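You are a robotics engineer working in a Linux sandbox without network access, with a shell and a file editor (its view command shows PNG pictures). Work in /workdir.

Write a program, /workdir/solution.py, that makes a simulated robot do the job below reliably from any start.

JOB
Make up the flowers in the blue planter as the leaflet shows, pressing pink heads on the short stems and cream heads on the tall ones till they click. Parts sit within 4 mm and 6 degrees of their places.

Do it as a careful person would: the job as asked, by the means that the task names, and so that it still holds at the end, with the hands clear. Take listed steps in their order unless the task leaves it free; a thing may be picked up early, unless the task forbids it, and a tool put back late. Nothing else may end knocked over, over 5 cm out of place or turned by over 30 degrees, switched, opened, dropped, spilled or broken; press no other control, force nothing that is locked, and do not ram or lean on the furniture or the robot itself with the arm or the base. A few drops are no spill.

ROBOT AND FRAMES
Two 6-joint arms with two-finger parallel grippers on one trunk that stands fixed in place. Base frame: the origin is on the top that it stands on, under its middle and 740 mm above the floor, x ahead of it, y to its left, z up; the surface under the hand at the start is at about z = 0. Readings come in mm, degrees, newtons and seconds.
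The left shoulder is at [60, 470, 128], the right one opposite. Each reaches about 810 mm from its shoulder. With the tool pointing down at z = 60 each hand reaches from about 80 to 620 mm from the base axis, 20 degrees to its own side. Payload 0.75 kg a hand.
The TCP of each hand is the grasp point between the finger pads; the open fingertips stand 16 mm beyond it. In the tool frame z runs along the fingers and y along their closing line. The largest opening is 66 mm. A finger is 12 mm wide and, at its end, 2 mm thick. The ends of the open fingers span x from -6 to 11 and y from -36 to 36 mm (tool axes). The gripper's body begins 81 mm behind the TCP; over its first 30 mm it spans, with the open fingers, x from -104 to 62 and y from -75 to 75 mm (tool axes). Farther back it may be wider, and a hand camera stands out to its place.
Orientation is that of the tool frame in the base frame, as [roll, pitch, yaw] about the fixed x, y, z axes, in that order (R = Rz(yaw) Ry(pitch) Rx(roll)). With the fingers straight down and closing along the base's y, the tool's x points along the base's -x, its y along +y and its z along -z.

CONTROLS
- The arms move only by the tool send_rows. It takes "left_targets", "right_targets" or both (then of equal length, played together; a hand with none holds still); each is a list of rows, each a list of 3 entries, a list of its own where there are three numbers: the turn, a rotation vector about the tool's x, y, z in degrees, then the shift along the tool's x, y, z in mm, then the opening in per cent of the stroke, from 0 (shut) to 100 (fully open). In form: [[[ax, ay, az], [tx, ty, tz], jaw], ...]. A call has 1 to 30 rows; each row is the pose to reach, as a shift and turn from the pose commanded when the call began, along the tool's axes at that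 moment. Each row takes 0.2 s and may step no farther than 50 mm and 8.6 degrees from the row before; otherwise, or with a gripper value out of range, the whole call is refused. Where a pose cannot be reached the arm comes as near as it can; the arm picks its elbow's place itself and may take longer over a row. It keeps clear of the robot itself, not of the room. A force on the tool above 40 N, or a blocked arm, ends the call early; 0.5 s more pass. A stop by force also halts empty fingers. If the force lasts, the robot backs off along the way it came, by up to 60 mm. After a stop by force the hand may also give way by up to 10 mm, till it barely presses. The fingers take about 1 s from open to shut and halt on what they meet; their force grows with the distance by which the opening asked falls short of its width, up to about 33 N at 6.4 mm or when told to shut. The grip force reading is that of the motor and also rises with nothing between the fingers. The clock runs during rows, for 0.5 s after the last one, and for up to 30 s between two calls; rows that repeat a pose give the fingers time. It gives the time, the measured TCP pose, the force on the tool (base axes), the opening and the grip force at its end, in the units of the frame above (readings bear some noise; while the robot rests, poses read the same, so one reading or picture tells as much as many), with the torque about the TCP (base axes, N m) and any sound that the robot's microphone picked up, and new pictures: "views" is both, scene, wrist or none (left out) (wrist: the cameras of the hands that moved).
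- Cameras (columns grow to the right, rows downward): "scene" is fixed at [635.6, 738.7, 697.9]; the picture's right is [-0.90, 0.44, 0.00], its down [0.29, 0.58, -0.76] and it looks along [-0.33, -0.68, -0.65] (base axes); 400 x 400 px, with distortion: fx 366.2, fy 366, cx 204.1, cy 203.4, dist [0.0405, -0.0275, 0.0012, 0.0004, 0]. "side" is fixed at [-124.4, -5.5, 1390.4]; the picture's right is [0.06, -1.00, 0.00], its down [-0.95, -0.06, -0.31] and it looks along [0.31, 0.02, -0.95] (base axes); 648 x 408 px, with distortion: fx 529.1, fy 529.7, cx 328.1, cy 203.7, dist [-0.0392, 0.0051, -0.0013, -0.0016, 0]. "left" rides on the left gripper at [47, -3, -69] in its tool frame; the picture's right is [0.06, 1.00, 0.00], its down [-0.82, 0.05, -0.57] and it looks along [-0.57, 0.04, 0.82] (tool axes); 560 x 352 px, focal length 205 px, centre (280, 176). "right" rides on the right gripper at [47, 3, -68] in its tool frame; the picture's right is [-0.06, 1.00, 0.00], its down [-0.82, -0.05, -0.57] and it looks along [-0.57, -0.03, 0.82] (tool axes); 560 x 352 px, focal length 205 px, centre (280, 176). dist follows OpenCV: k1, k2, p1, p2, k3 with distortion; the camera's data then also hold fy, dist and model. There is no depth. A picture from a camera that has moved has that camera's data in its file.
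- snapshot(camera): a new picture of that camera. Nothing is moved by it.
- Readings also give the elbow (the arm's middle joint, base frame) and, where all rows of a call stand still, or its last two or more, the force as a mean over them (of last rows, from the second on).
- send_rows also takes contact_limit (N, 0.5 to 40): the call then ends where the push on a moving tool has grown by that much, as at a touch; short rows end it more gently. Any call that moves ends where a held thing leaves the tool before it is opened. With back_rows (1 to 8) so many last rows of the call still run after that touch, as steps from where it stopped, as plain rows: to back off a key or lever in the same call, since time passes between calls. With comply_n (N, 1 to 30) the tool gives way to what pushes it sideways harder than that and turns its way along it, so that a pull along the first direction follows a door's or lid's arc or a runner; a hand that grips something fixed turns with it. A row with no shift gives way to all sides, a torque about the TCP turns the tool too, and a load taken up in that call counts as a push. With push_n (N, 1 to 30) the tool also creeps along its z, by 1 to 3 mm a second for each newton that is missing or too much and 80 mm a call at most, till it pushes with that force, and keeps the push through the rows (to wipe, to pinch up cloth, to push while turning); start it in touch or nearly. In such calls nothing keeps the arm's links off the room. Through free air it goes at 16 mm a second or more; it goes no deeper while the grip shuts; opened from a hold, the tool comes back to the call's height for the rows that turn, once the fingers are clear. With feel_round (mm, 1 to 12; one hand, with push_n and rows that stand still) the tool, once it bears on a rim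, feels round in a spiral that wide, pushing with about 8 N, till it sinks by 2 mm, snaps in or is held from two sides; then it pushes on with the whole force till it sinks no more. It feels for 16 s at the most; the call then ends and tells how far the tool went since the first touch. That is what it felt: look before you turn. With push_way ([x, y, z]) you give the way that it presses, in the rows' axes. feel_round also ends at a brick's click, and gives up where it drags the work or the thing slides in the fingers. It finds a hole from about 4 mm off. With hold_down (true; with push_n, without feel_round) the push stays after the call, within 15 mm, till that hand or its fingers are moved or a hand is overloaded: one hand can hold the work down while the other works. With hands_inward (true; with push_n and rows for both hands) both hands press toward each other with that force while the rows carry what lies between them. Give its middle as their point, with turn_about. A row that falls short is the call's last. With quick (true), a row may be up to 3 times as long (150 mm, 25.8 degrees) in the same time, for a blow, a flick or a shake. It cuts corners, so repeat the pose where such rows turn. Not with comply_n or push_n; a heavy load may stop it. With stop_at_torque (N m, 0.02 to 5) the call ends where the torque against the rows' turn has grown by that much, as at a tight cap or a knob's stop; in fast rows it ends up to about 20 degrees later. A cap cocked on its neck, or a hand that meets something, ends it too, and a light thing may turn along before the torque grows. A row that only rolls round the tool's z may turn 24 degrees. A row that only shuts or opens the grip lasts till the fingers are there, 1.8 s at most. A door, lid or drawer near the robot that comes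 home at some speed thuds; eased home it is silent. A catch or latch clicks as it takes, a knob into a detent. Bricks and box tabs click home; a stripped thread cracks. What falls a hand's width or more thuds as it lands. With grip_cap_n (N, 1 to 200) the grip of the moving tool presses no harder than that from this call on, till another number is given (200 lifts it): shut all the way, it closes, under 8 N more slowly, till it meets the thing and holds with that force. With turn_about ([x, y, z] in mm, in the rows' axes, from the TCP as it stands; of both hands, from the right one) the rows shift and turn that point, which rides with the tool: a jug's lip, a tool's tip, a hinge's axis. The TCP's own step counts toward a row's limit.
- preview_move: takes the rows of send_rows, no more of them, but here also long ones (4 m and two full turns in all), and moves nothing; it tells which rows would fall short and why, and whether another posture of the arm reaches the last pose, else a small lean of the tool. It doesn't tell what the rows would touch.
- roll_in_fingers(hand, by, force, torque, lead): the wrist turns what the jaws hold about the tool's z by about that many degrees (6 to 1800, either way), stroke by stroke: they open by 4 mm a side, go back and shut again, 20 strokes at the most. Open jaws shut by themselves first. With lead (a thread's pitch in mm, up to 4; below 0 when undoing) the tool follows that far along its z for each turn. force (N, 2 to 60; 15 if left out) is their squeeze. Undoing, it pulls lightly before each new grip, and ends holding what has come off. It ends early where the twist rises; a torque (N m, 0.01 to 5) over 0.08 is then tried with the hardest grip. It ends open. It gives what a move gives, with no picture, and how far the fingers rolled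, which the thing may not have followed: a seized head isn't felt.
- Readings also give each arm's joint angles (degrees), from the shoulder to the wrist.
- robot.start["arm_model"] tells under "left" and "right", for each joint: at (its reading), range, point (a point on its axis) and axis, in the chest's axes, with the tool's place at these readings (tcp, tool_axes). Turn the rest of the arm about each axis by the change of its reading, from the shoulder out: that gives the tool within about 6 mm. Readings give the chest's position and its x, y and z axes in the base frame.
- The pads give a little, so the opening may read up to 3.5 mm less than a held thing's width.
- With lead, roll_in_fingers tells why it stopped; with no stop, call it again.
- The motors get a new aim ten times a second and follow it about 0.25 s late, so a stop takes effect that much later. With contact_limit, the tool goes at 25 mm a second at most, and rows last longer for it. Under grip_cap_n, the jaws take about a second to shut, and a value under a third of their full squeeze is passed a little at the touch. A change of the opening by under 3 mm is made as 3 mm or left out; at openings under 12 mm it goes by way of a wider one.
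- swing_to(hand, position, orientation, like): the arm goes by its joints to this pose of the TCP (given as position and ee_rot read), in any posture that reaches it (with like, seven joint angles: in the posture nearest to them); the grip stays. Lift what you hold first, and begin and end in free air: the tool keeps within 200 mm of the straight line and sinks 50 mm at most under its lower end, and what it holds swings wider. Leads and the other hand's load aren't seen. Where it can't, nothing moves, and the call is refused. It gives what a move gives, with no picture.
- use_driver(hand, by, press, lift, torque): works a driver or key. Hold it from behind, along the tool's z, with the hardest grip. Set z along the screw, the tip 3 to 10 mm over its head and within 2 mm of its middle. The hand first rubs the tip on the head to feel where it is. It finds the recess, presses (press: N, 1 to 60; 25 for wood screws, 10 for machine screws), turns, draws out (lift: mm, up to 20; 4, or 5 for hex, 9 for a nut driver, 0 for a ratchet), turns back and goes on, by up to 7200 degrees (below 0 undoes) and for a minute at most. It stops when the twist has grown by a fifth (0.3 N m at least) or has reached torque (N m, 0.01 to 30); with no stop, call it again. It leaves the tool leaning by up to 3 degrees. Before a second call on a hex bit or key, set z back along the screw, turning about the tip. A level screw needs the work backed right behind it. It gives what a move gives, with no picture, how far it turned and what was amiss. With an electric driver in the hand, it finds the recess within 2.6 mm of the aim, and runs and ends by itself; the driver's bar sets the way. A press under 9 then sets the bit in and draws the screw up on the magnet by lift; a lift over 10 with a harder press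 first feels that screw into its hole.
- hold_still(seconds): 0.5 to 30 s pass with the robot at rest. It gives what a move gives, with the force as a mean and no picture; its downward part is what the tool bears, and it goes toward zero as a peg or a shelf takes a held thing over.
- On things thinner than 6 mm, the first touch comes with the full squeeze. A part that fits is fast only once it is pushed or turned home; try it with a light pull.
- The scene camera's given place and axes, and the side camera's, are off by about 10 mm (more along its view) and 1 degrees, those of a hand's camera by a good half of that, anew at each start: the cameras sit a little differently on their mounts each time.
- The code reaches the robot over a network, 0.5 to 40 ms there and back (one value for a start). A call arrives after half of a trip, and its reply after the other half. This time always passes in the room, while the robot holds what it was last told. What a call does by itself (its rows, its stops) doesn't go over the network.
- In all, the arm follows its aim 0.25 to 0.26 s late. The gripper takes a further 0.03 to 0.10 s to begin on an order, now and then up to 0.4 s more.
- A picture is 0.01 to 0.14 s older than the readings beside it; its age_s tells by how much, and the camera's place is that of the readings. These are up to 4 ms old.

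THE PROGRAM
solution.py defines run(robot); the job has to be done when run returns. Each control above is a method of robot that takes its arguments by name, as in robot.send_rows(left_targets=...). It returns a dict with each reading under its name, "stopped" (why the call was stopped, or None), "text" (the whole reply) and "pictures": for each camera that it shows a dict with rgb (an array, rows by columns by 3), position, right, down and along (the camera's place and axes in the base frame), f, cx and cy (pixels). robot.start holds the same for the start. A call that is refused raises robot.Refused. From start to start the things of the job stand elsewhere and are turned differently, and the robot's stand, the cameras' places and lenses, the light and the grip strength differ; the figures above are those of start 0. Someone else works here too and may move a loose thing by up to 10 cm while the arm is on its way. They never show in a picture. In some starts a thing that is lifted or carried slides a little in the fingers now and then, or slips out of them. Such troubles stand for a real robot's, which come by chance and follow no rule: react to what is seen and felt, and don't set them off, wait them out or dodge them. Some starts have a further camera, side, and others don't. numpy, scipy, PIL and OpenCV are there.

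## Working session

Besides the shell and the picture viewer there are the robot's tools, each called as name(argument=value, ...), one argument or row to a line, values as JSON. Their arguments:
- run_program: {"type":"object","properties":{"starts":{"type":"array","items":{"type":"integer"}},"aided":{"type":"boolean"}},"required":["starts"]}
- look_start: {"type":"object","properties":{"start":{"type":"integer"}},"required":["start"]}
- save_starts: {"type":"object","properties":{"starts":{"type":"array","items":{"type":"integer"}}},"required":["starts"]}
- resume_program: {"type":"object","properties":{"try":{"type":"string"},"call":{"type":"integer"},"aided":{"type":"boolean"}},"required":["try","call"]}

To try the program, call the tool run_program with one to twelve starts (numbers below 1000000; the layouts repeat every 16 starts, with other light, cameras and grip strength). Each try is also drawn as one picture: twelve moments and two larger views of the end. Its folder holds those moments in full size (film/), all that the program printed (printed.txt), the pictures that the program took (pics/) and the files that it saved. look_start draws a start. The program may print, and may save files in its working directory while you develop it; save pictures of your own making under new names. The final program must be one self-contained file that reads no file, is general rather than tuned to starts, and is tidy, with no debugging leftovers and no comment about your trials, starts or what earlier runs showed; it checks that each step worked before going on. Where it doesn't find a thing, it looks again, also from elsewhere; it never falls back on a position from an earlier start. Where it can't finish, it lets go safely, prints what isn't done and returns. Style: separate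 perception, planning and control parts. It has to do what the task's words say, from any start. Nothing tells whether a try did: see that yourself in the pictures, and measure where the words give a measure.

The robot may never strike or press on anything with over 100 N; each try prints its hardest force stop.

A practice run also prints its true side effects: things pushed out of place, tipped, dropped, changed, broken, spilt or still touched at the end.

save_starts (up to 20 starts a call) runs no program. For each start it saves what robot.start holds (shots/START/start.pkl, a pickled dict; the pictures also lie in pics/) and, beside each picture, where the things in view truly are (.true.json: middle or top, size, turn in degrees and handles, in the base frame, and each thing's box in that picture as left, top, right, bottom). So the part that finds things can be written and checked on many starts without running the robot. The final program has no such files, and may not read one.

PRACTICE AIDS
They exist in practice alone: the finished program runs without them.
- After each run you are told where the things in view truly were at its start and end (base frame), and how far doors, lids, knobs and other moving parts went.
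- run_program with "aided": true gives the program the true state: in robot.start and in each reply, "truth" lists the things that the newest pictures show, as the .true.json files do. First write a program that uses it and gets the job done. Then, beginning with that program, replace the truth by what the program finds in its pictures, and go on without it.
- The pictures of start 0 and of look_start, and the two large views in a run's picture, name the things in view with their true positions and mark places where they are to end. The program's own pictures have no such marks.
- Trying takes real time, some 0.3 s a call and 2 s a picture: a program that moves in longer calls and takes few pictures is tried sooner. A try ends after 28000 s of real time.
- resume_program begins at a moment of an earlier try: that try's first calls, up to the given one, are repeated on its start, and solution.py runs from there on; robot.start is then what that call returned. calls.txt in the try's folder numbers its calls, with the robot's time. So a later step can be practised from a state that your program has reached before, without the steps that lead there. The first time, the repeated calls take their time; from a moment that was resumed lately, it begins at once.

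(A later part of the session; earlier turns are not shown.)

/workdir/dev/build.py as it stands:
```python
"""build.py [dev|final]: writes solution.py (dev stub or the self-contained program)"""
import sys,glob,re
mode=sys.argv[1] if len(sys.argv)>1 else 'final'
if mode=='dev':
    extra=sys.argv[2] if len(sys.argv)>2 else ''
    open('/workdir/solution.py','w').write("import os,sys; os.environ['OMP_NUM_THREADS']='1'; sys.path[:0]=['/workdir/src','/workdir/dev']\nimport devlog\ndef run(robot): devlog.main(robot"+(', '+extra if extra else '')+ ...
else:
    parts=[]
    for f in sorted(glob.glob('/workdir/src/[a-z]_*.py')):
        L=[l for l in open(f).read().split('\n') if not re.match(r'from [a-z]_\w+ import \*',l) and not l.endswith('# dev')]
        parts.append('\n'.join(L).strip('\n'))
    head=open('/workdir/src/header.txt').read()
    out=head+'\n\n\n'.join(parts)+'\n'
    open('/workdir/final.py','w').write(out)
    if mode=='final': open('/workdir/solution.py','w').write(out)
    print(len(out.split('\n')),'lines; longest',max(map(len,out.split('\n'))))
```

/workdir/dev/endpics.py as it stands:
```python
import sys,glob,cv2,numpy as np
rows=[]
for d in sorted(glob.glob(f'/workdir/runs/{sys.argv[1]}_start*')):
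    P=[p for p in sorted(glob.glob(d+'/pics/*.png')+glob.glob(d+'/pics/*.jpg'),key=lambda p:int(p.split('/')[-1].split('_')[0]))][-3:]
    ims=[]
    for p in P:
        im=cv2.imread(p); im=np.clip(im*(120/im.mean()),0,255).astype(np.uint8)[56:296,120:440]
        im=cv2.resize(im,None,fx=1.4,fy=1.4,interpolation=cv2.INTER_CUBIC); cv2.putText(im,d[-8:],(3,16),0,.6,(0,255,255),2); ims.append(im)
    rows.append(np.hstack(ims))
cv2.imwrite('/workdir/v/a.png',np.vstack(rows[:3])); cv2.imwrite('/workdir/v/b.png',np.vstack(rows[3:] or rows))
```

View /workdir/v/a.png

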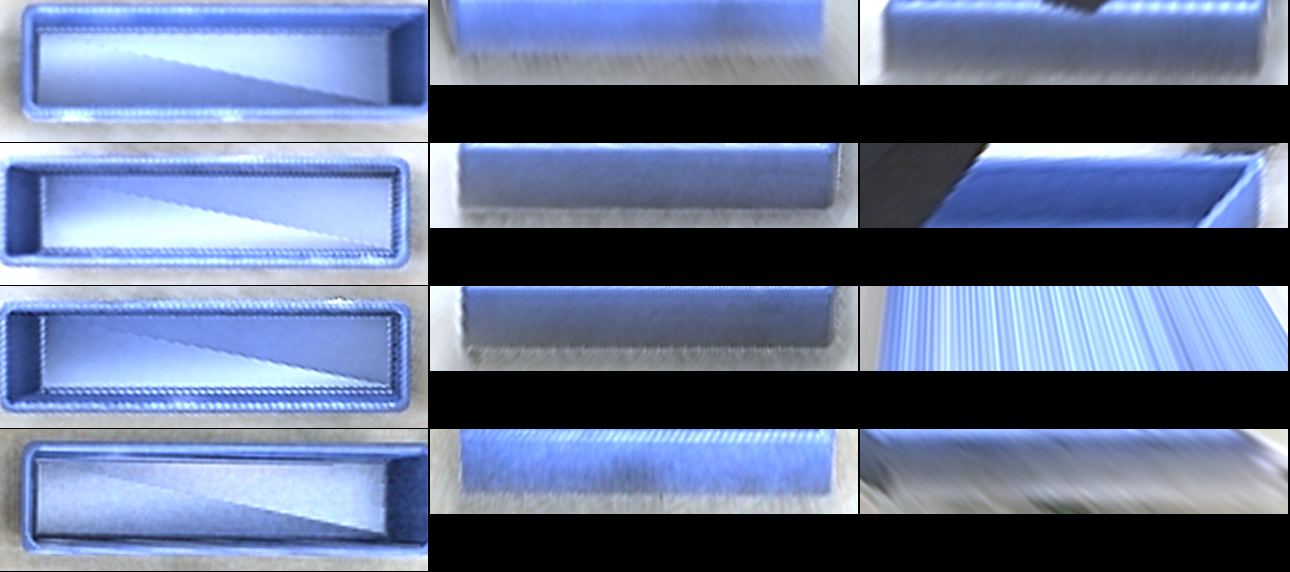

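run_program(
  starts=[90006,90007,90008,90009,90010,90011],
)

```text
start 90006: the program ran to its end; ended at 2007 s after 1228 calls; force stops 0; side effects: none; picture: runs/048_start90006/film.png
truly, at the start (base frame, mm): blue stoneware planter middle [190.0, 47.0, 22.0], turned 83.0 degrees; drilled oak block middle [312.0, 97.0, 25.0], turned 99.0 degrees; leaf sprig middle [460.0, 79.0, 15.0], turned 83.0 degrees; leaf sprig middle [267.0, -294.0, 15.0], turned 63.0 degrees; leaf sprig middle [463.0, -121.0, 26.0], turned -176.0 degrees; leaf sprig middle [592.0, -241.0, 26.0], turned 20.0 degrees; short flower stem middle [355.0, -104.0, 73.0], turned -90.0 degrees; short flower stem middle [355.0, -170.0, 73.0], turned -90.0 degrees; short flower stem middle [355.0, -236.0, 73.0], turned -90.0 degrees; tall flower stem middle [413.0, -73.0, 97.0], turned -90.0 degrees; tall flower stem middle [413.0, -139.0, 97.0], turned -90.0 degrees; tall flower stem middle [413.0, -205.0, 97.0], turned -90.0 degrees; tall flower stem middle [413.0, -271.0, 97.0], turned -90.0 degrees; pink flower head middle [559.0, 439.0, 20.0], turned -136.0 degrees; pink flower head middle [167.0, 258.0, 20.0], turned -161.0 degrees; pink flower head middle [342.0, 429.0, 30.0], turned 82.0 degrees
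truly, at the end (base frame, mm): blue stoneware planter middle [188.0, 49.0, 22.0], turned 83.0 degrees; drilled oak block middle [188.0, 50.0, 33.0], turned 83.0 degrees; leaf sprig middle [200.0, 13.0, 69.0], turned -51.0 degrees; leaf sprig middle [217.0, 152.0, 69.0], turned 169.0 degrees; leaf sprig middle [209.0, 82.0, 69.0], turned 175.0 degrees; leaf sprig middle [191.0, -57.0, 69.0], turned 98.0 degrees; short flower stem middle [213.0, 117.0, 75.0], turned -56.0 degrees; short flower stem middle [203.0, 49.0, 75.0], turned -82.0 degrees; short flower stem middle [196.0, -22.0, 75.0], turned -39.0 degrees; tall flower stem middle [185.0, 155.0, 99.0], turned -126.0 degrees; tall flower stem middle [175.0, 86.0, 99.0], turned -52.0 degrees; tall flower stem middle [167.0, 18.0, 99.0], turned -48.0 degrees; tall flower stem middle [159.0, -51.0, 99.0], turned -33.0 degrees; pink flower head middle [213.0, 117.0, 153.0], turned 156.0 degrees; pink flower head middle [196.0, -22.0, 153.0], turned 133.0 degrees; pink flower head middle [202.0, 50.0, 153.0], turned 1.0 degrees
sprig: the sprig is not to be seen in the fingers
sprig: the sprig is not to be seen in the fingers
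sprig: the fingers did not shut on the sprig
short stem: the short stem has slipped in the fingers
The arrangement is made up.

start 90007: the program ran to its end; ended at 1815 s after 1128 calls; force stops 0; side effects: none; picture: runs/048_start90007/film.png
truly, at the start (base frame, mm): blue stoneware planter middle [331.0, 88.0, 22.0], turned -84.0 degrees; drilled oak block middle [479.0, 60.0, 25.0], turned -97.0 degrees; leaf sprig middle [149.0, -64.0, 26.0], turned -142.0 degrees; leaf sprig middle [518.0, -167.0, 26.0], turned 19.0 degrees; leaf sprig middle [202.0, -318.0, 26.0], turned -136.0 degrees; leaf sprig middle [260.0, -143.0, 26.0], turned -34.0 degrees; short flower stem middle [405.0, -154.0, 73.0], turned -90.0 degrees; short flower stem middle [405.0, -220.0, 73.0], turned -90.0 degrees; short flower stem middle [405.0, -286.0, 73.0], turned -90.0 degrees; tall flower stem middle [463.0, -124.0, 97.0], turned -90.0 degrees; tall flower stem middle [463.0, -190.0, 97.0], turned -90.0 degrees; tall flower stem middle [463.0, -256.0, 97.0], turned -90.0 degrees; tall flower stem middle [463.0, -321.0, 97.0], turned -90.0 degrees; pink flower head middle [240.0, 361.0, 20.0], turned 81.0 degrees; pink flower head middle [324.0, 351.0, 30.0], turned -162.0 degrees; pink flower head middle [364.0, 519.0, 20.0], turned 164.0 degrees
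truly, at the end (base frame, mm): blue stoneware planter middle [332.0, 87.0, 22.0], turned -84.0 degrees; drilled oak block middle [330.0, 87.0, 33.0], turned -84.0 degrees; leaf sprig middle [305.0, 190.0, 69.0], turned 57.0 degrees; leaf sprig middle [325.0, -19.0, 69.0], turned 131.0 degrees; leaf sprig middle [311.0, 120.0, 69.0], turned 141.0 degrees; leaf sprig middle [318.0, 50.0, 69.0], turned 117.0 degrees; short flower stem middle [322.0, 15.0, 75.0], turned -76.0 degrees; short flower stem middle [315.0, 85.0, 75.0], turned -60.0 degrees; short flower stem middle [308.0, 155.0, 75.0], turned -102.0 degrees; tall flower stem middle [335.0, 194.0, 99.0], turned -34.0 degrees; tall flower stem middle [355.0, -15.0, 99.0], turned -67.0 degrees; tall flower stem middle [349.0, 55.0, 99.0], turned -58.0 degrees; tall flower stem middle [342.0, 124.0, 99.0], turned -28.0 degrees; pink flower head middle [308.0, 155.0, 153.0], turned 74.0 degrees; pink flower head middle [322.0, 16.0, 153.0], turned 116.0 degrees; pink flower head middle [315.0, 86.0, 153.0], turned 94.0 degrees
short stem: the short stem did not go into its hole
cream head: the cream head is not where it was
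cream head: the cream head missed its stem
The arrangement is made up.

start 90008: the program ran to its end; ended at 1611 s after 1025 calls; force stops 0; side effects: none; picture: runs/048_start90008/film.png
truly, at the start (base frame, mm): blue stoneware planter middle [125.0, 56.0, 22.0], turned 84.0 degrees; drilled oak block middle [385.0, 20.0, 25.0], turned -90.0 degrees; leaf sprig middle [508.0, -329.0, 26.0], turned -179.0 degrees; leaf sprig middle [273.0, 3.0, 26.0], turned -143.0 degrees; leaf sprig middle [101.0, -265.0, 26.0], turned -24.0 degrees; leaf sprig middle [472.0, -139.0, 26.0], turned 175.0 degrees; short flower stem middle [355.0, -204.0, 73.0], turned -90.0 degrees; short flower stem middle [355.0, -270.0, 73.0], turned -90.0 degrees; short flower stem middle [355.0, -336.0, 73.0], turned -90.0 degrees; tall flower stem middle [413.0, -173.0, 97.0], turned -90.0 degrees; tall flower stem middle [413.0, -239.0, 97.0], turned -90.0 degrees; tall flower stem middle [413.0, -305.0, 97.0], turned -90.0 degrees; tall flower stem middle [413.0, -371.0, 97.0], turned -90.0 degrees; pink flower head middle [283.0, 109.0, 20.0], turned -7.0 degrees; pink flower head middle [217.0, 373.0, 20.0], turned 19.0 degrees; pink flower head middle [345.0, 277.0, 30.0], turned -33.0 degrees
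truly, at the end (base frame, mm): blue stoneware planter middle [124.0, 58.0, 22.0], turned 83.0 degrees; drilled oak block middle [123.0, 59.0, 33.0], turned -97.0 degrees; leaf sprig middle [103.0, 26.0, 69.0], turned -111.0 degrees; leaf sprig middle [119.0, 165.0, 69.0], turned -20.0 degrees; leaf sprig middle [111.0, 96.0, 69.0], turned 167.0 degrees; leaf sprig middle [95.0, -43.0, 69.0], turned -141.0 degrees; short flower stem middle [99.0, -8.0, 75.0], turned -29.0 degrees; short flower stem middle [107.0, 61.0, 75.0], turned 7.0 degrees; short flower stem middle [115.0, 131.0, 75.0], turned -51.0 degrees; tall flower stem middle [126.0, -48.0, 99.0], turned -59.0 degrees; tall flower stem middle [135.0, 23.0, 99.0], turned -48.0 degrees; tall flower stem middle [143.0, 92.0, 99.0], turned -37.0 degrees; tall flower stem middle [151.0, 162.0, 99.0], turned 8.0 degrees; pink flower head middle [107.0, 61.0, 153.0], turned -28.0 degrees; pink flower head middle [115.0, 131.0, 153.0], turned 88.0 degrees; pink flower head middle [99.0, -8.0, 153.0], turned -84.0 degrees
The arrangement is made up.

start 90009: the program ran to its end; ended at 4435 s after 2307 calls; force stops 13, the hardest at 41 N; side effects: none; picture: runs/048_start90009/film.png
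truly, at the start (base frame, mm): blue stoneware planter middle [334.0, 116.0, 22.0], turned -91.0 degrees; drilled oak block middle [435.0, 120.0, 25.0], turned -90.0 degrees; leaf sprig middle [142.0, -148.0, 26.0], turned 35.0 degrees; leaf sprig middle [600.0, -238.0, 26.0], turned -21.0 degrees; leaf sprig middle [514.0, -14.0, 25.0], turned -143.0 degrees; leaf sprig middle [221.0, -257.0, 26.0], turned 104.0 degrees; short flower stem middle [405.0, -104.0, 73.0], turned -90.0 degrees; short flower stem middle [405.0, -170.0, 73.0], turned -90.0 degrees; short flower stem middle [405.0, -236.0, 73.0], turned -90.0 degrees; tall flower stem middle [463.0, -74.0, 97.0], turned -90.0 degrees; tall flower stem middle [463.0, -140.0, 97.0], turned -90.0 degrees; tall flower stem middle [463.0, -206.0, 97.0], turned -90.0 degrees; tall flower stem middle [463.0, -271.0, 97.0], turned -90.0 degrees; pink flower head middle [244.0, 194.0, 20.0], turned 75.0 degrees; pink flower head middle [393.0, 388.0, 30.0], turned 76.0 degrees; pink flower head middle [422.0, 486.0, 30.0], turned -3.0 degrees
truly, at the end (base frame, mm): blue stoneware planter middle [334.0, 114.0, 22.0], turned -90.0 degrees; drilled oak block middle [333.0, 114.0, 33.0], turned -90.0 degrees; leaf sprig middle [317.0, 149.0, 69.0], turned 145.0 degrees; leaf sprig middle [317.0, 9.0, 69.0], turned 75.0 degrees; leaf sprig middle [317.0, 220.0, 69.0], turned 105.0 degrees; leaf sprig middle [316.0, 80.0, 69.0], turned 135.0 degrees; short flower stem middle [316.0, 185.0, 75.0], turned -45.0 degrees; short flower stem middle [315.0, 45.0, 75.0], turned -45.0 degrees; short flower stem middle [316.0, 115.0, 75.0], turned -105.0 degrees; tall flower stem middle [348.0, 220.0, 99.0], turned -75.0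 degrees; tall flower stem middle [347.0, 11.0, 99.0], turned -75.0 degrees; tall flower stem middle [347.0, 80.0, 99.0], turned -76.0 degrees; tall flower stem middle [348.0, 150.0, 99.0], turned -104.0 degrees; pink flower head middle [315.0, 187.0, 153.0], turned -8.0 degrees; pink flower head middle [314.0, 117.0, 153.0], turned 47.0 degrees; pink flower head middle [314.0, 47.0, 153.0], turned -98.0 degrees
pink head: the pink head has slipped in the fingers
pink head: the pink head missed its stem
pink head: the pink head missed its stem
pink head: the pink head has slipped in the fingers
cream head: the cream head has slipped in the fingers
cream head: the cream head is not to be seen in its place
cream head: the tall stem is not where it was
cream head: the cream head missed its stem
cream head: the cream head missed its stem
cream head: the left arm was held up on a straight move
cream head: the left arm was held up on a straight move
cream head: the cream head missed its stem
cream head: the left arm was held up on a straight move
cream head: the cream head and its place cannot be seen well
cream head: the cream head missed its stem
cream head: the cream head missed its stem
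cream head: the cream head missed its stem
cream head: the left arm was held up on a straight move
cream head: the cream head has slipped in the fingers
cream head: the tall stem is not where it was
cream head: the tall stem is not where it was
cream head: the tall stem is not where it was
cream head: the left arm was held up on a straight move
cream head: the cream head missed its stem
cream head: the cream head missed its stem
cream head: no loose cream head is in sight
cream head: no loose cream head is in sight
Not done: cream head at hole 8 (not fitted)

start 90010: the program ran to its end; ended at 1726 s after 1121 calls; force stops 0; side effects: none; picture: runs/048_start90010/film.png
truly, at the start (base frame, mm): blue stoneware planter middle [143.0, 5.0, 22.0], turned 79.0 degrees; drilled oak block middle [382.0, 10.0, 25.0], turned 139.0 degrees; leaf sprig middle [514.0, -350.0, 26.0], turned -7.0 degrees; leaf sprig middle [478.0, -239.0, 25.0], turned 178.0 degrees; leaf sprig middle [173.0, -264.0, 26.0], turned 153.0 degrees; leaf sprig middle [288.0, -379.0, 55.0], turned -18.0 degrees; short flower stem middle [355.0, -204.0, 73.0], turned -90.0 degrees; short flower stem middle [355.0, -270.0, 73.0], turned -90.0 degrees; short flower stem middle [355.0, -336.0, 73.0], turned -90.0 degrees; tall flower stem middle [413.0, -174.0, 97.0], turned -90.0 degrees; tall flower stem middle [413.0, -240.0, 97.0], turned -90.0 degrees; tall flower stem middle [413.0, -306.0, 97.0], turned -90.0 degrees; tall flower stem middle [413.0, -371.0, 97.0], turned -90.0 degrees; pink flower head middle [94.0, 194.0, 20.0], turned -26.0 degrees; pink flower head middle [86.0, 294.0, 20.0], turned 144.0 degrees; pink flower head middle [516.0, 395.0,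 20.0], turned 65.0 degrees
truly, at the end (base frame, mm): blue stoneware planter middle [143.0, 4.0, 22.0], turned 79.0 degrees; drilled oak block middle [143.0, 4.0, 33.0], turned 79.0 degrees; leaf sprig middle [180.0, 104.0, 69.0], turned -103.0 degrees; leaf sprig middle [166.0, 35.0, 69.0], turned -152.0 degrees; leaf sprig middle [138.0, -102.0, 69.0], turned 112.0 degrees; leaf sprig middle [152.0, -34.0, 69.0], turned 122.0 degrees; short flower stem middle [172.0, 71.0, 75.0], turned -56.0 degrees; short flower stem middle [159.0, 1.0, 75.0], turned -10.0 degrees; short flower stem middle [145.0, -67.0, 75.0], turned -26.0 degrees; tall flower stem middle [148.0, 110.0, 99.0], turned -36.0 degrees; tall flower stem middle [135.0, 43.0, 99.0], turned -22.0 degrees; tall flower stem middle [120.0, -26.0, 99.0], turned -25.0 degrees; tall flower stem middle [107.0, -94.0, 99.0], turned -25.0 degrees; pink flower head middle [159.0, 2.0, 153.0], turned 22.0 degrees; pink flower head middle [144.0, -65.0, 153.0], turned -123.0 degrees; pink flower head middle [172.0, 72.0, 154.0], turned -6.0 degrees
sprig: the sprig is not where it was
sprig: no way to take a sprig was found
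The arrangement is made up.

start 90011: the program ran to its end; ended at 1967 s after 1291 calls; force stops 2, the hardest at 42 N; side effects: none; picture: runs/048_start90011/film.png
truly, at the start (base frame, mm): blue stoneware planter middle [165.0, 59.0, 22.0], turned 84.0 degrees; drilled oak block middle [423.0, -33.0, 25.0], turned -89.0 degrees; leaf sprig middle [288.0, -106.0, 26.0], turned 155.0 degrees; leaf sprig middle [530.0, 2.0, 26.0], turned 154.0 degrees; leaf sprig middle [165.0, -336.0, 26.0], turned 11.0 degrees; leaf sprig middle [525.0, -311.0, 26.0], turned -172.0 degrees; short flower stem middle [405.0, -254.0, 73.0], turned -90.0 degrees; short flower stem middle [405.0, -320.0, 73.0], turned -90.0 degrees; short flower stem middle [405.0, -386.0, 73.0], turned -90.0 degrees; tall flower stem middle [463.0, -224.0, 97.0], turned -90.0 degrees; tall flower stem middle [463.0, -290.0, 97.0], turned -90.0 degrees; tall flower stem middle [463.0, -356.0, 97.0], turned -90.0 degrees; tall flower stem middle [463.0, -421.0, 97.0], turned -90.0 degrees; pink flower head middle [531.0, 231.0, 20.0], turned -113.0 degrees; pink flower head middle [534.0, 134.0, 20.0], turned 67.0 degrees; pink flower head middle [234.0, 394.0, 20.0], turned -92.0 degrees
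truly, at the end (base frame, mm): blue stoneware planter middle [164.0, 59.0, 22.0], turned 84.0 degrees; drilled oak block middle [164.0, 60.0, 33.0], turned -96.0 degrees; leaf sprig middle [159.0, 166.0, 69.0], turned 7.0 degrees; leaf sprig middle [145.0, 27.0, 69.0], turned 55.0 degrees; leaf sprig middle [152.0, 96.0, 69.0], turned -101.0 degrees; leaf sprig middle [137.0, -43.0, 69.0], turned 160.0 degrees; short flower stem middle [141.0, -8.0, 75.0], turned -21.0 degrees; short flower stem middle [149.0, 61.0, 75.0], turned -51.0 degrees; short flower stem middle [156.0, 131.0, 75.0], turned -48.0 degrees; tall flower stem middle [168.0, -45.0, 99.0], turned -33.0 degrees; tall flower stem middle [175.0, 25.0, 99.0], turned -23.0 degrees; tall flower stem middle [184.0, 93.0, 99.0], turned -21.0 degrees; tall flower stem middle [192.0, 164.0, 99.0], turned -21.0 degrees; pink flower head middle [148.0, 61.0, 153.0], turned -166.0 degrees; pink flower head middle [141.0, -8.0, 153.0], turned -28.0 degrees; pink flower head middle [156.0, 131.0, 153.0], turned -22.0 degrees
block: the block did not go into the planter
pink head: the pink head missed its stem
pink head: the pink head missed its stem
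pink head: the pink head missed its stem
cream head: the cream head missed its stem
cream head: the cream head missed its stem
cream head: the cream head has slipped in the fingers
The arrangement is made up.
```

```bash
cd /workdir; python dev/endpics.py 048; ls runs/048_start90009; ls runs/048_start90009/pics | wc -l; ls runs/048_start90009/pics | tail -5; head -5 runs/048_start90009/calls.txt; cat runs/048_start90009/printed.txt | head -50
```

```text
calls.txt
film
film.png
pics
printed.txt
solution.py
1022
977_right.png
979_right.json
979_right.png
988_right.json
988_right.png
1 0.8 s swing_to
2 2.3 s send_rows
3 3.0 s swing_to
4 4.4 s send_rows
5 7.3 s send_rows
pink head: the pink head has slipped in the fingers
pink head: the pink head missed its stem
pink head: the pink head missed its stem
pink head: the pink head has slipped in the fingers
cream head: the cream head has slipped in the fingers
cream head: the cream head is not to be seen in its place
cream head: the tall stem is not where it was
cream head: the cream head missed its stem
cream head: the cream head missed its stem
cream head: the left arm was held up on a straight move
cream head: the left arm was held up on a straight move
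cream head: the cream head missed its stem
cream head: the left arm was held up on a straight move
cream head: the cream head and its place cannot be seen well
cream head: the cream head missed its stem
cream head: the cream head missed its stem
cream head: the cream head missed its stem
cream head: the left arm was held up on a straight move
cream head: the cream head has slipped in the fingers
cream head: the tall stem is not where it was
cream head: the tall stem is not where it was
cream head: the tall stem is not where it was
cream head: the left arm was held up on a straight move
cream head: the cream head missed its stem
cream head: the cream head missed its stem
cream head: no loose cream head is in sight
cream head: no loose cream head is in sight
Not done: cream head at hole 8 (not fitted)
```

View /workdir/v/b.png

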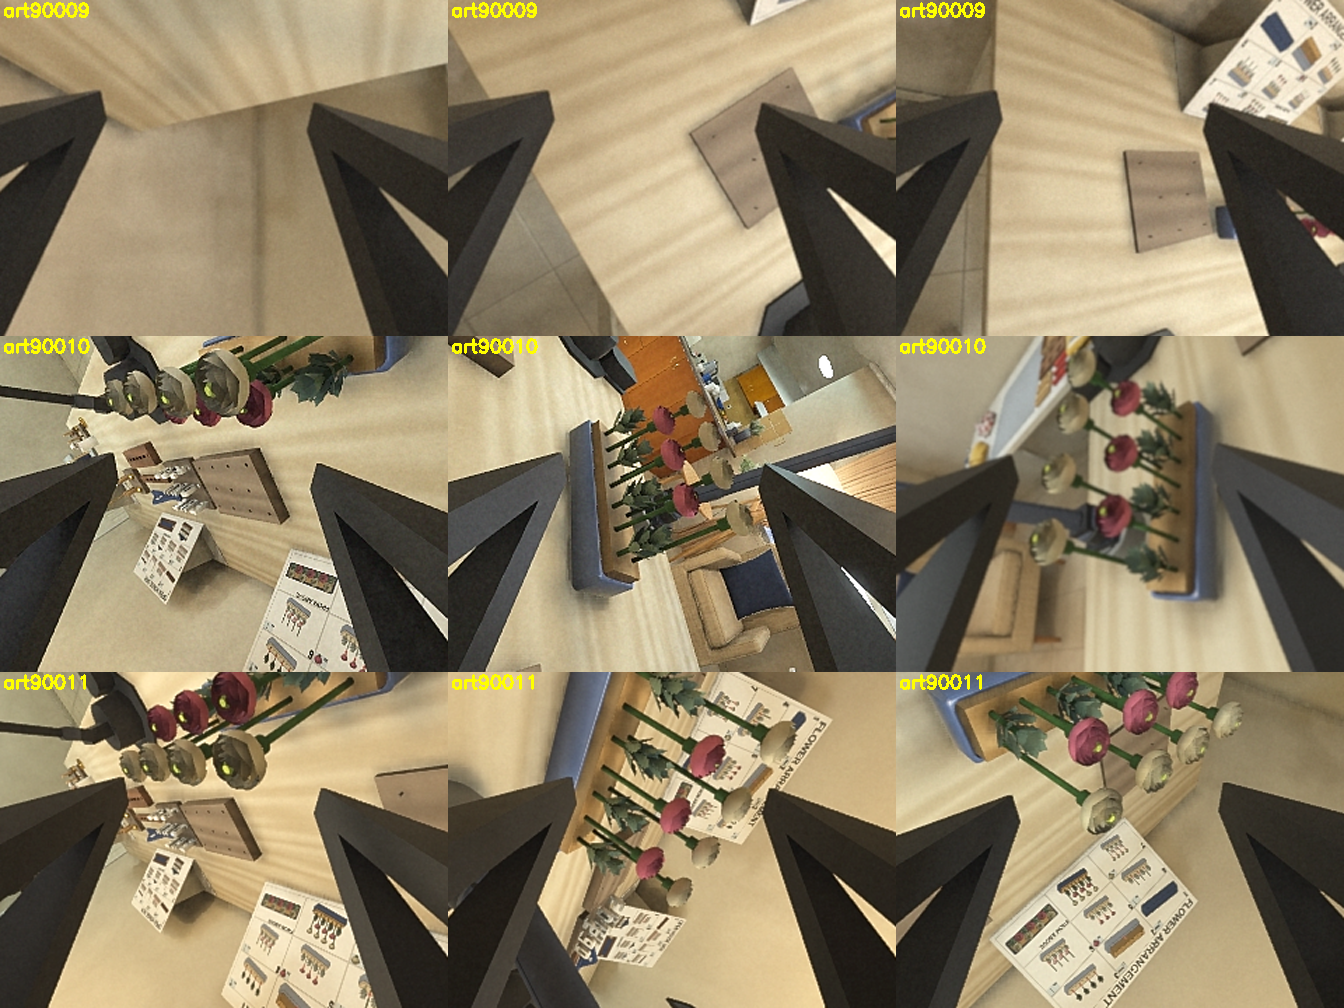

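View /workdir/v/a.png

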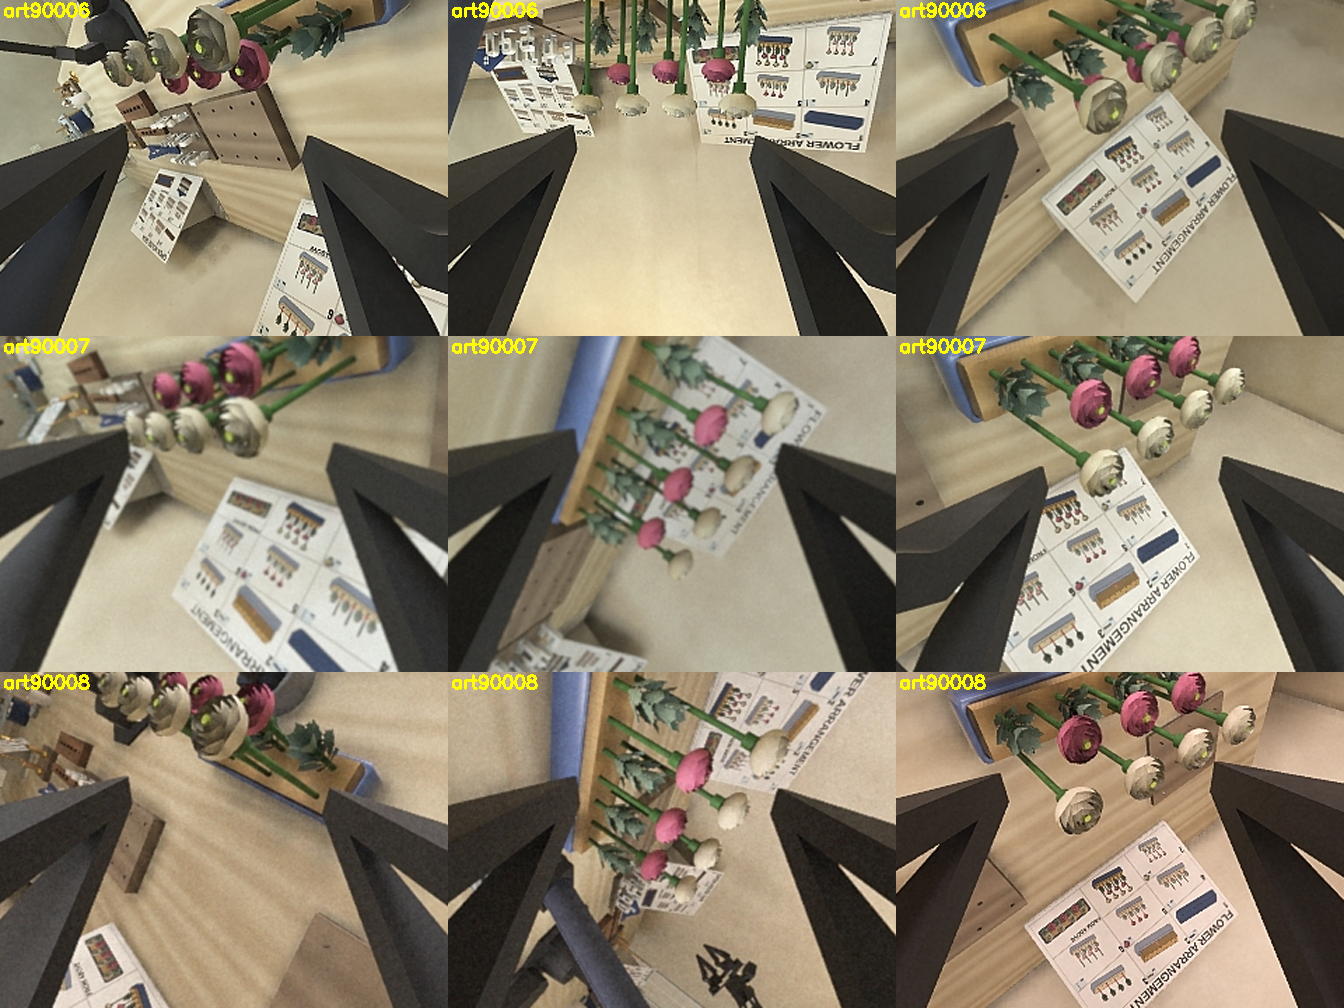

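```bash
cd /workdir; cat runs/048_start90009/pics/979_right.json; echo; awk '{print $4}' runs/048_start90009/calls.txt | sort | uniq -c; sed -n '1000,1010p' runs/048_start90009/calls.txt; ls runs/048_start90009/pics/*.png | sed 's#.*/##; s/.png//' | sort -n | awk -F_ '$1>850 && $1<1250{printf "%s%s ", $1, substr($2,1,1)}'
```

```text
{"position": [395.0, 55.2, 217.6], "right": [-0.9745, -0.2131, 0.0708], "down": [0.1114, -0.1847, 0.9765], "along": [-0.195, 0.9594, 0.2036], "f": 204.7, "cx": 280.0, "cy": 176.0, "age_s": 0.109}
   1780 send_rows
    507 snapshot
     20 swing_to
1000 1707.4 s send_rows
1001 1708.2 s send_rows
1002 1714.8 s send_rows
1003 1714.9 s snapshot
1004 1718.9 s send_rows
1005 1719.0 s snapshot
1006 1724.5 s send_rows
1007 1729.7 s send_rows
1008 1736.4 s send_rows
1009 1736.4 s snapshot
1010 1738.3 s send_rows
856l 860r 863r 865r 874l 878l 895l 899r 902r 904r 913l 918l 939l 943l 946l 948l 960r 963r 966r 974r 977r 979r 988r 1012r 1014r 1019l 1021l 1023l 1025l 1028r 1030r 1033l 1036l 1038l 1047r 1049r 1054r 1056r 1058r 1060r 1064r 1066r 1070r 1073r 1075r 1079r 1086r 1112r 1118r 1121r 1123r 1126r 1131r 1156r 1162r 1165r 1167r 1170r 1190l 1192l 1194l 1196l 1199r 1201r 1207l 1210l 1212l 1221r 1224r 1227r 1230r 1232r 1236r 1246r 1249r 
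```

```bash
cd /workdir; cat > dev/rp.py <<'E'
"""rp.py RUN lo hi [cols] : raw pictures of a run"""
import sys,glob,cv2,numpy as np
run,lo,hi=sys.argv[1],int(sys.argv[2]),int(sys.argv[3]); cols=int(sys.argv[4]) if len(sys.argv)>4 else 4
P=sorted((int(p.split('/')[-1].split('_')[0]),p) for p in glob.glob(f'/workdir/runs/{run}/pics/*.png'))
ims=[]
for n,p in P:
    if lo<=n<=hi:
        im=cv2.imread(p); im=np.clip(im*(120/im.mean()),0,255).astype(np.uint8)[40:300,110:450].copy(); cv2.putText(im,p.split('/')[-1][:-4],(3,16),0,.6,(0,255,255),2); ims.append(im)
ims=ims[:20]
while len(ims)%cols: ims.append(ims[0]*0)
cv2.imwrite('/workdir/v/a.png',np.vstack([np.hstack(ims[i:i+cols]) for i in range(0,len(ims),cols)]))
E
python dev/rp.py 048_start90009 939 1025
```

```text
(no output)
```

View /workdir/v/a.png

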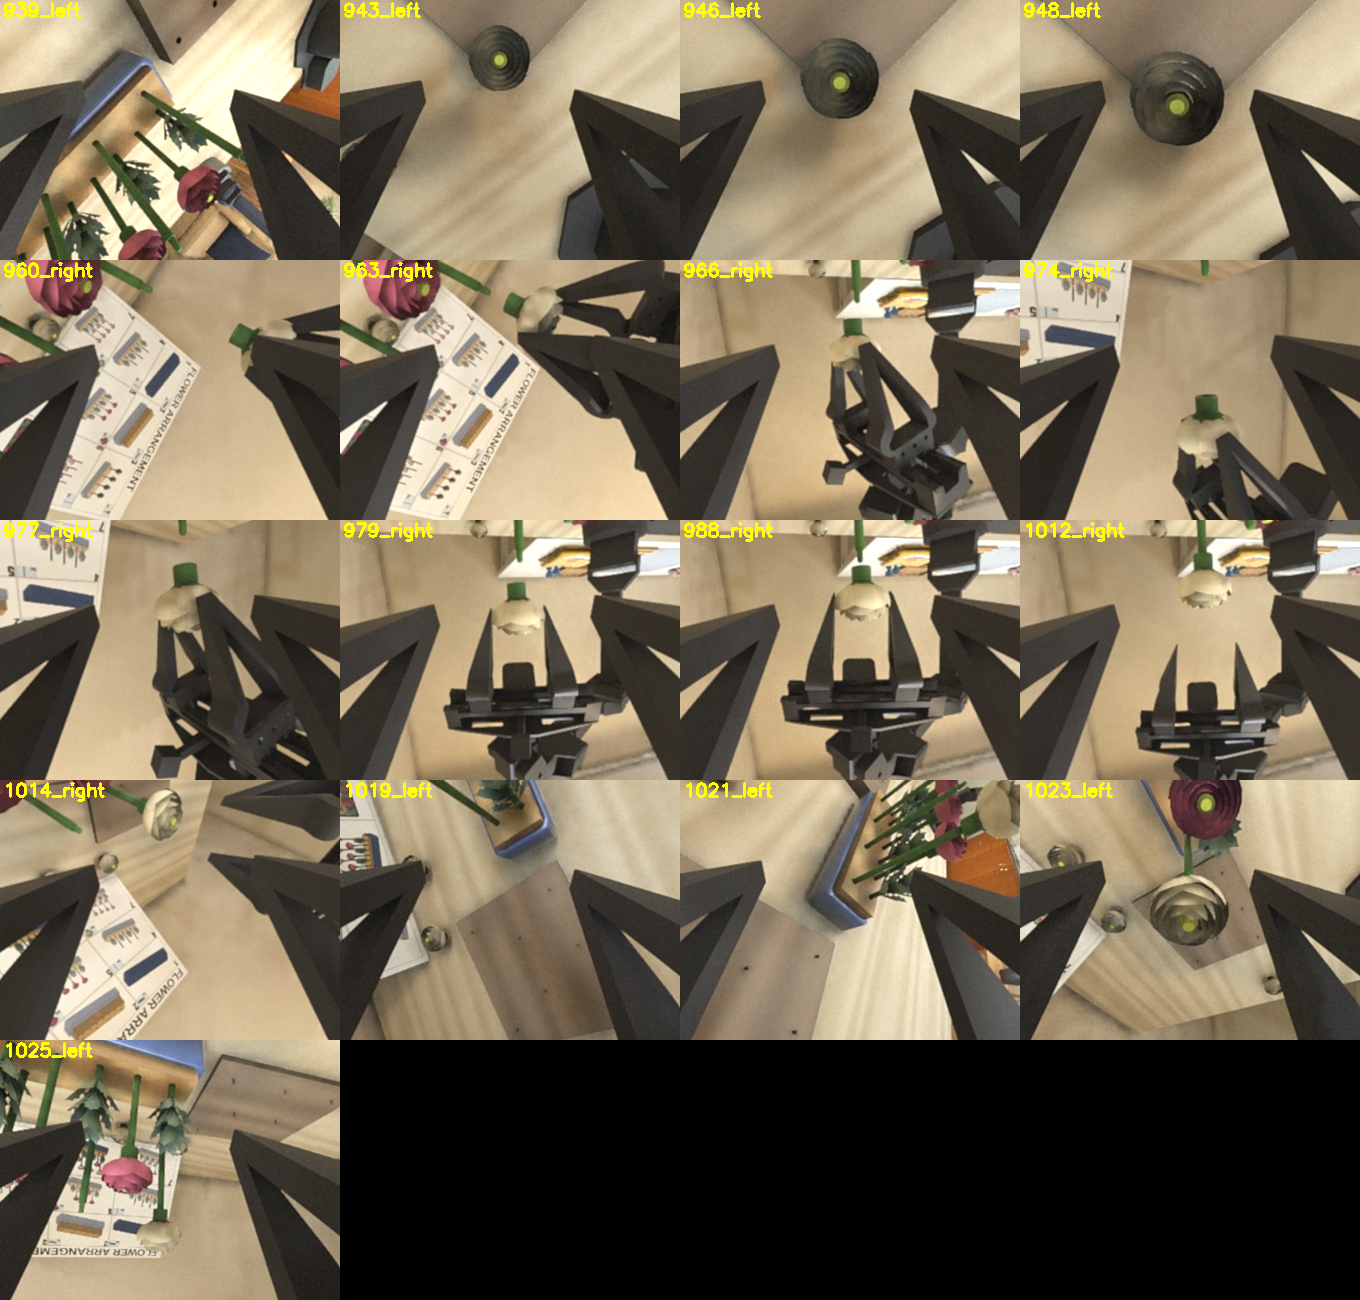

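```bash
cd /workdir; python dev/build.py dev; grep -h " shows " runs/03[5-9]*/out.txt runs/04*/out.txt | awk '{k=$3; a=($3=="sprig"||$3=="block")?$4:$5; n=($3=="sprig"||$3=="block")?$5:$6; if(n>=8) c[k" "int(a*10)/10]++} END{for(x in c) print x,c[x]}' | sort | awk '{printf "%s:%s=%s ",$1,$2,$3} END{print ""}'; python dev/rp.py 048_start90009 1028 1135
```

```text
block:0.3=5 block:0.4=3 block:0.5=4 block:0.6=5 block:0.7=16 block:0.8=76 block:0.9=144 block:1=2 cream:0.1=1 cream:0.2=1 cream:0.3=6 cream:0.4=8 cream:0.5=9 cream:0.6=17 cream:0.7=64 cream:0.8=187 cream:0.9=175 cream:1=6 pink:0=1 pink:0.1=5 pink:0.2=2 pink:0.3=5 pink:0.4=3 pink:0.5=13 pink:0.6=20 pink:0.7=100 pink:0.8=165 pink:0.9=227 pink:1=9 short:0=27 short:0.1=4 short:0.2=4 short:0.3=11 short:0.4=13 short:0.5=10 short:0.6=21 short:0.7=47 short:0.8=73 short:0.9=201 short:1=197 sprig:0.6=1 sprig:0.7=1 sprig:0.8=6 sprig:0.9=88 sprig:1=185 tall:0=24 tall:0.1=5 tall:0.2=2 tall:0.3=6 tall:0.4=14 tall:0.5=21 tall:0.6=33 tall:0.7=64 tall:0.8=65 tall:0.9=212 tall:1=147 
```

run_program(
  starts=[90009,90004],
  aided=true,
)

```text
start 90009: the program ran to its end; ended at 2154 s after 1320 calls; force stops 0; side effects: none; picture: runs/049_start90009/film.png
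truly, at the start (base frame, mm): blue stoneware planter middle [334.0, 116.0, 22.0], turned -91.0 degrees; drilled oak block middle [435.0, 120.0, 25.0], turned -90.0 degrees; leaf sprig middle [142.0, -148.0, 26.0], turned 35.0 degrees; leaf sprig middle [600.0, -238.0, 26.0], turned -21.0 degrees; leaf sprig middle [514.0, -14.0, 25.0], turned -143.0 degrees; leaf sprig middle [221.0, -257.0, 26.0], turned 104.0 degrees; short flower stem middle [405.0, -104.0, 73.0], turned -90.0 degrees; short flower stem middle [405.0, -170.0, 73.0], turned -90.0 degrees; short flower stem middle [405.0, -236.0, 73.0], turned -90.0 degrees; tall flower stem middle [463.0, -74.0, 97.0], turned -90.0 degrees; tall flower stem middle [463.0, -140.0, 97.0], turned -90.0 degrees; tall flower stem middle [463.0, -206.0, 97.0], turned -90.0 degrees; tall flower stem middle [463.0, -271.0, 97.0], turned -90.0 degrees; pink flower head middle [244.0, 194.0, 20.0], turned 75.0 degrees; pink flower head middle [393.0, 388.0, 30.0], turned 76.0 degrees; pink flower head middle [422.0, 486.0, 30.0], turned -3.0 degrees
truly, at the end (base frame, mm): blue stoneware planter middle [334.0, 114.0, 22.0], turned -91.0 degrees; drilled oak block middle [335.0, 114.0, 33.0], turned -91.0 degrees; leaf sprig middle [320.0, 149.0, 69.0], turned 134.0 degrees; leaf sprig middle [317.0, 9.0, 69.0], turned 37.0 degrees; leaf sprig middle [321.0, 219.0, 69.0], turned 173.0 degrees; leaf sprig middle [318.0, 79.0, 69.0], turned 110.0 degrees; short flower stem middle [320.0, 184.0, 75.0], turned -46.0 degrees; short flower stem middle [318.0, 44.0, 75.0], turned -76.0 degrees; short flower stem middle [319.0, 114.0, 75.0], turned -53.0 degrees; tall flower stem middle [353.0, 220.0, 99.0], turned -106.0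 degrees; tall flower stem middle [348.0, 10.0, 99.0], turned -99.0 degrees; tall flower stem middle [350.0, 78.0, 99.0], turned -85.0 degrees; tall flower stem middle [352.0, 150.0, 99.0], turned 10.0 degrees; pink flower head middle [320.0, 184.0, 153.0], turned 68.0 degrees; pink flower head middle [318.0, 44.0, 153.0], turned 26.0 degrees; pink flower head middle [319.0, 114.0, 153.0], turned 73.0 degrees
block: the block is not in the fingers
block: the block is not where it was
block: the block has slipped in the fingers
sprig: the sprig did not go into its hole
tall stem: the tall stem did not go into its hole
tall stem: the tall stem did not go into its hole
tall stem: the tall stem did not go into its hole
cream head: the cream head has slipped in the fingers
The arrangement is made up.

start 90004: the program ran to its end; ended at 2337 s after 1333 calls; force stops 0; side effects: none; picture: runs/049_start90004/film.png
truly, at the start (base frame, mm): blue stoneware planter middle [285.0, 270.0, 22.0], turned -90.0 degrees; drilled oak block middle [506.0, 255.0, 25.0], turned -99.0 degrees; leaf sprig middle [385.0, 179.0, 26.0], turned 56.0 degrees; leaf sprig middle [558.0, -7.0, 26.0], turned -91.0 degrees; leaf sprig middle [567.0, -106.0, 26.0], turned -25.0 degrees; leaf sprig middle [168.0, -145.0, 26.0], turned -164.0 degrees; short flower stem middle [405.0, 46.0, 73.0], turned -90.0 degrees; short flower stem middle [405.0, -20.0, 73.0], turned -90.0 degrees; short flower stem middle [405.0, -86.0, 73.0], turned -90.0 degrees; tall flower stem middle [463.0, 76.0, 97.0], turned -90.0 degrees; tall flower stem middle [463.0, 10.0, 97.0], turned -90.0 degrees; tall flower stem middle [463.0, -56.0, 97.0], turned -90.0 degrees; tall flower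 stem middle [463.0, -121.0, 97.0], turned -90.0 degrees; pink flower head middle [474.0, 531.0, 30.0], turned -10.0 degrees; pink flower head middle [405.0, 511.0, 30.0], turned -59.0 degrees; pink flower head middle [539.0, 604.0, 20.0], turned 24.0 degrees
truly, at the end (base frame, mm): blue stoneware planter middle [285.0, 270.0, 22.0], turned -91.0 degrees; drilled oak block middle [284.0, 270.0, 33.0], turned -91.0 degrees; leaf sprig middle [269.0, 306.0, 69.0], turned 116.0 degrees; leaf sprig middle [265.0, 166.0, 69.0], turned 68.0 degrees; leaf sprig middle [267.0, 235.0, 69.0], turned 172.0 degrees; leaf sprig middle [271.0, 376.0, 69.0], turned -18.0 degrees; short flower stem middle [270.0, 340.0, 75.0], turned -72.0 degrees; short flower stem middle [268.0, 271.0, 75.0], turned -94.0 degrees; short flower stem middle [266.0, 201.0, 75.0], turned -75.0 degrees; tall flower stem middle [303.0, 375.0, 99.0], turned 14.0 degrees; tall flower stem middle [302.0, 304.0, 99.0], turned -75.0 degrees; tall flower stem middle [298.0, 236.0, 99.0], turned -76.0 degrees; tall flower stem middle [297.0, 166.0, 99.0], turned -10.0 degrees; pink flower head middle [266.0, 201.0, 153.0], turned 82.0 degrees; pink flower head middle [269.0, 270.0, 153.0], turned -106.0 degrees; pink flower head middle [270.0, 340.0, 154.0], turned -22.0 degrees
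pink head: the pink head is not where it was
tall stem: the tall stem has slipped in the fingers
tall stem: the tall stem has slipped in the fingers
tall stem: the tall stem did not go into its hole
tall stem: the tall stem has slipped in the fingers
tall stem: the tall stem has slipped in the fingers
cream head: the cream head missed its stem
cream head: the cream head missed its stem
The arrangement is made up.
```

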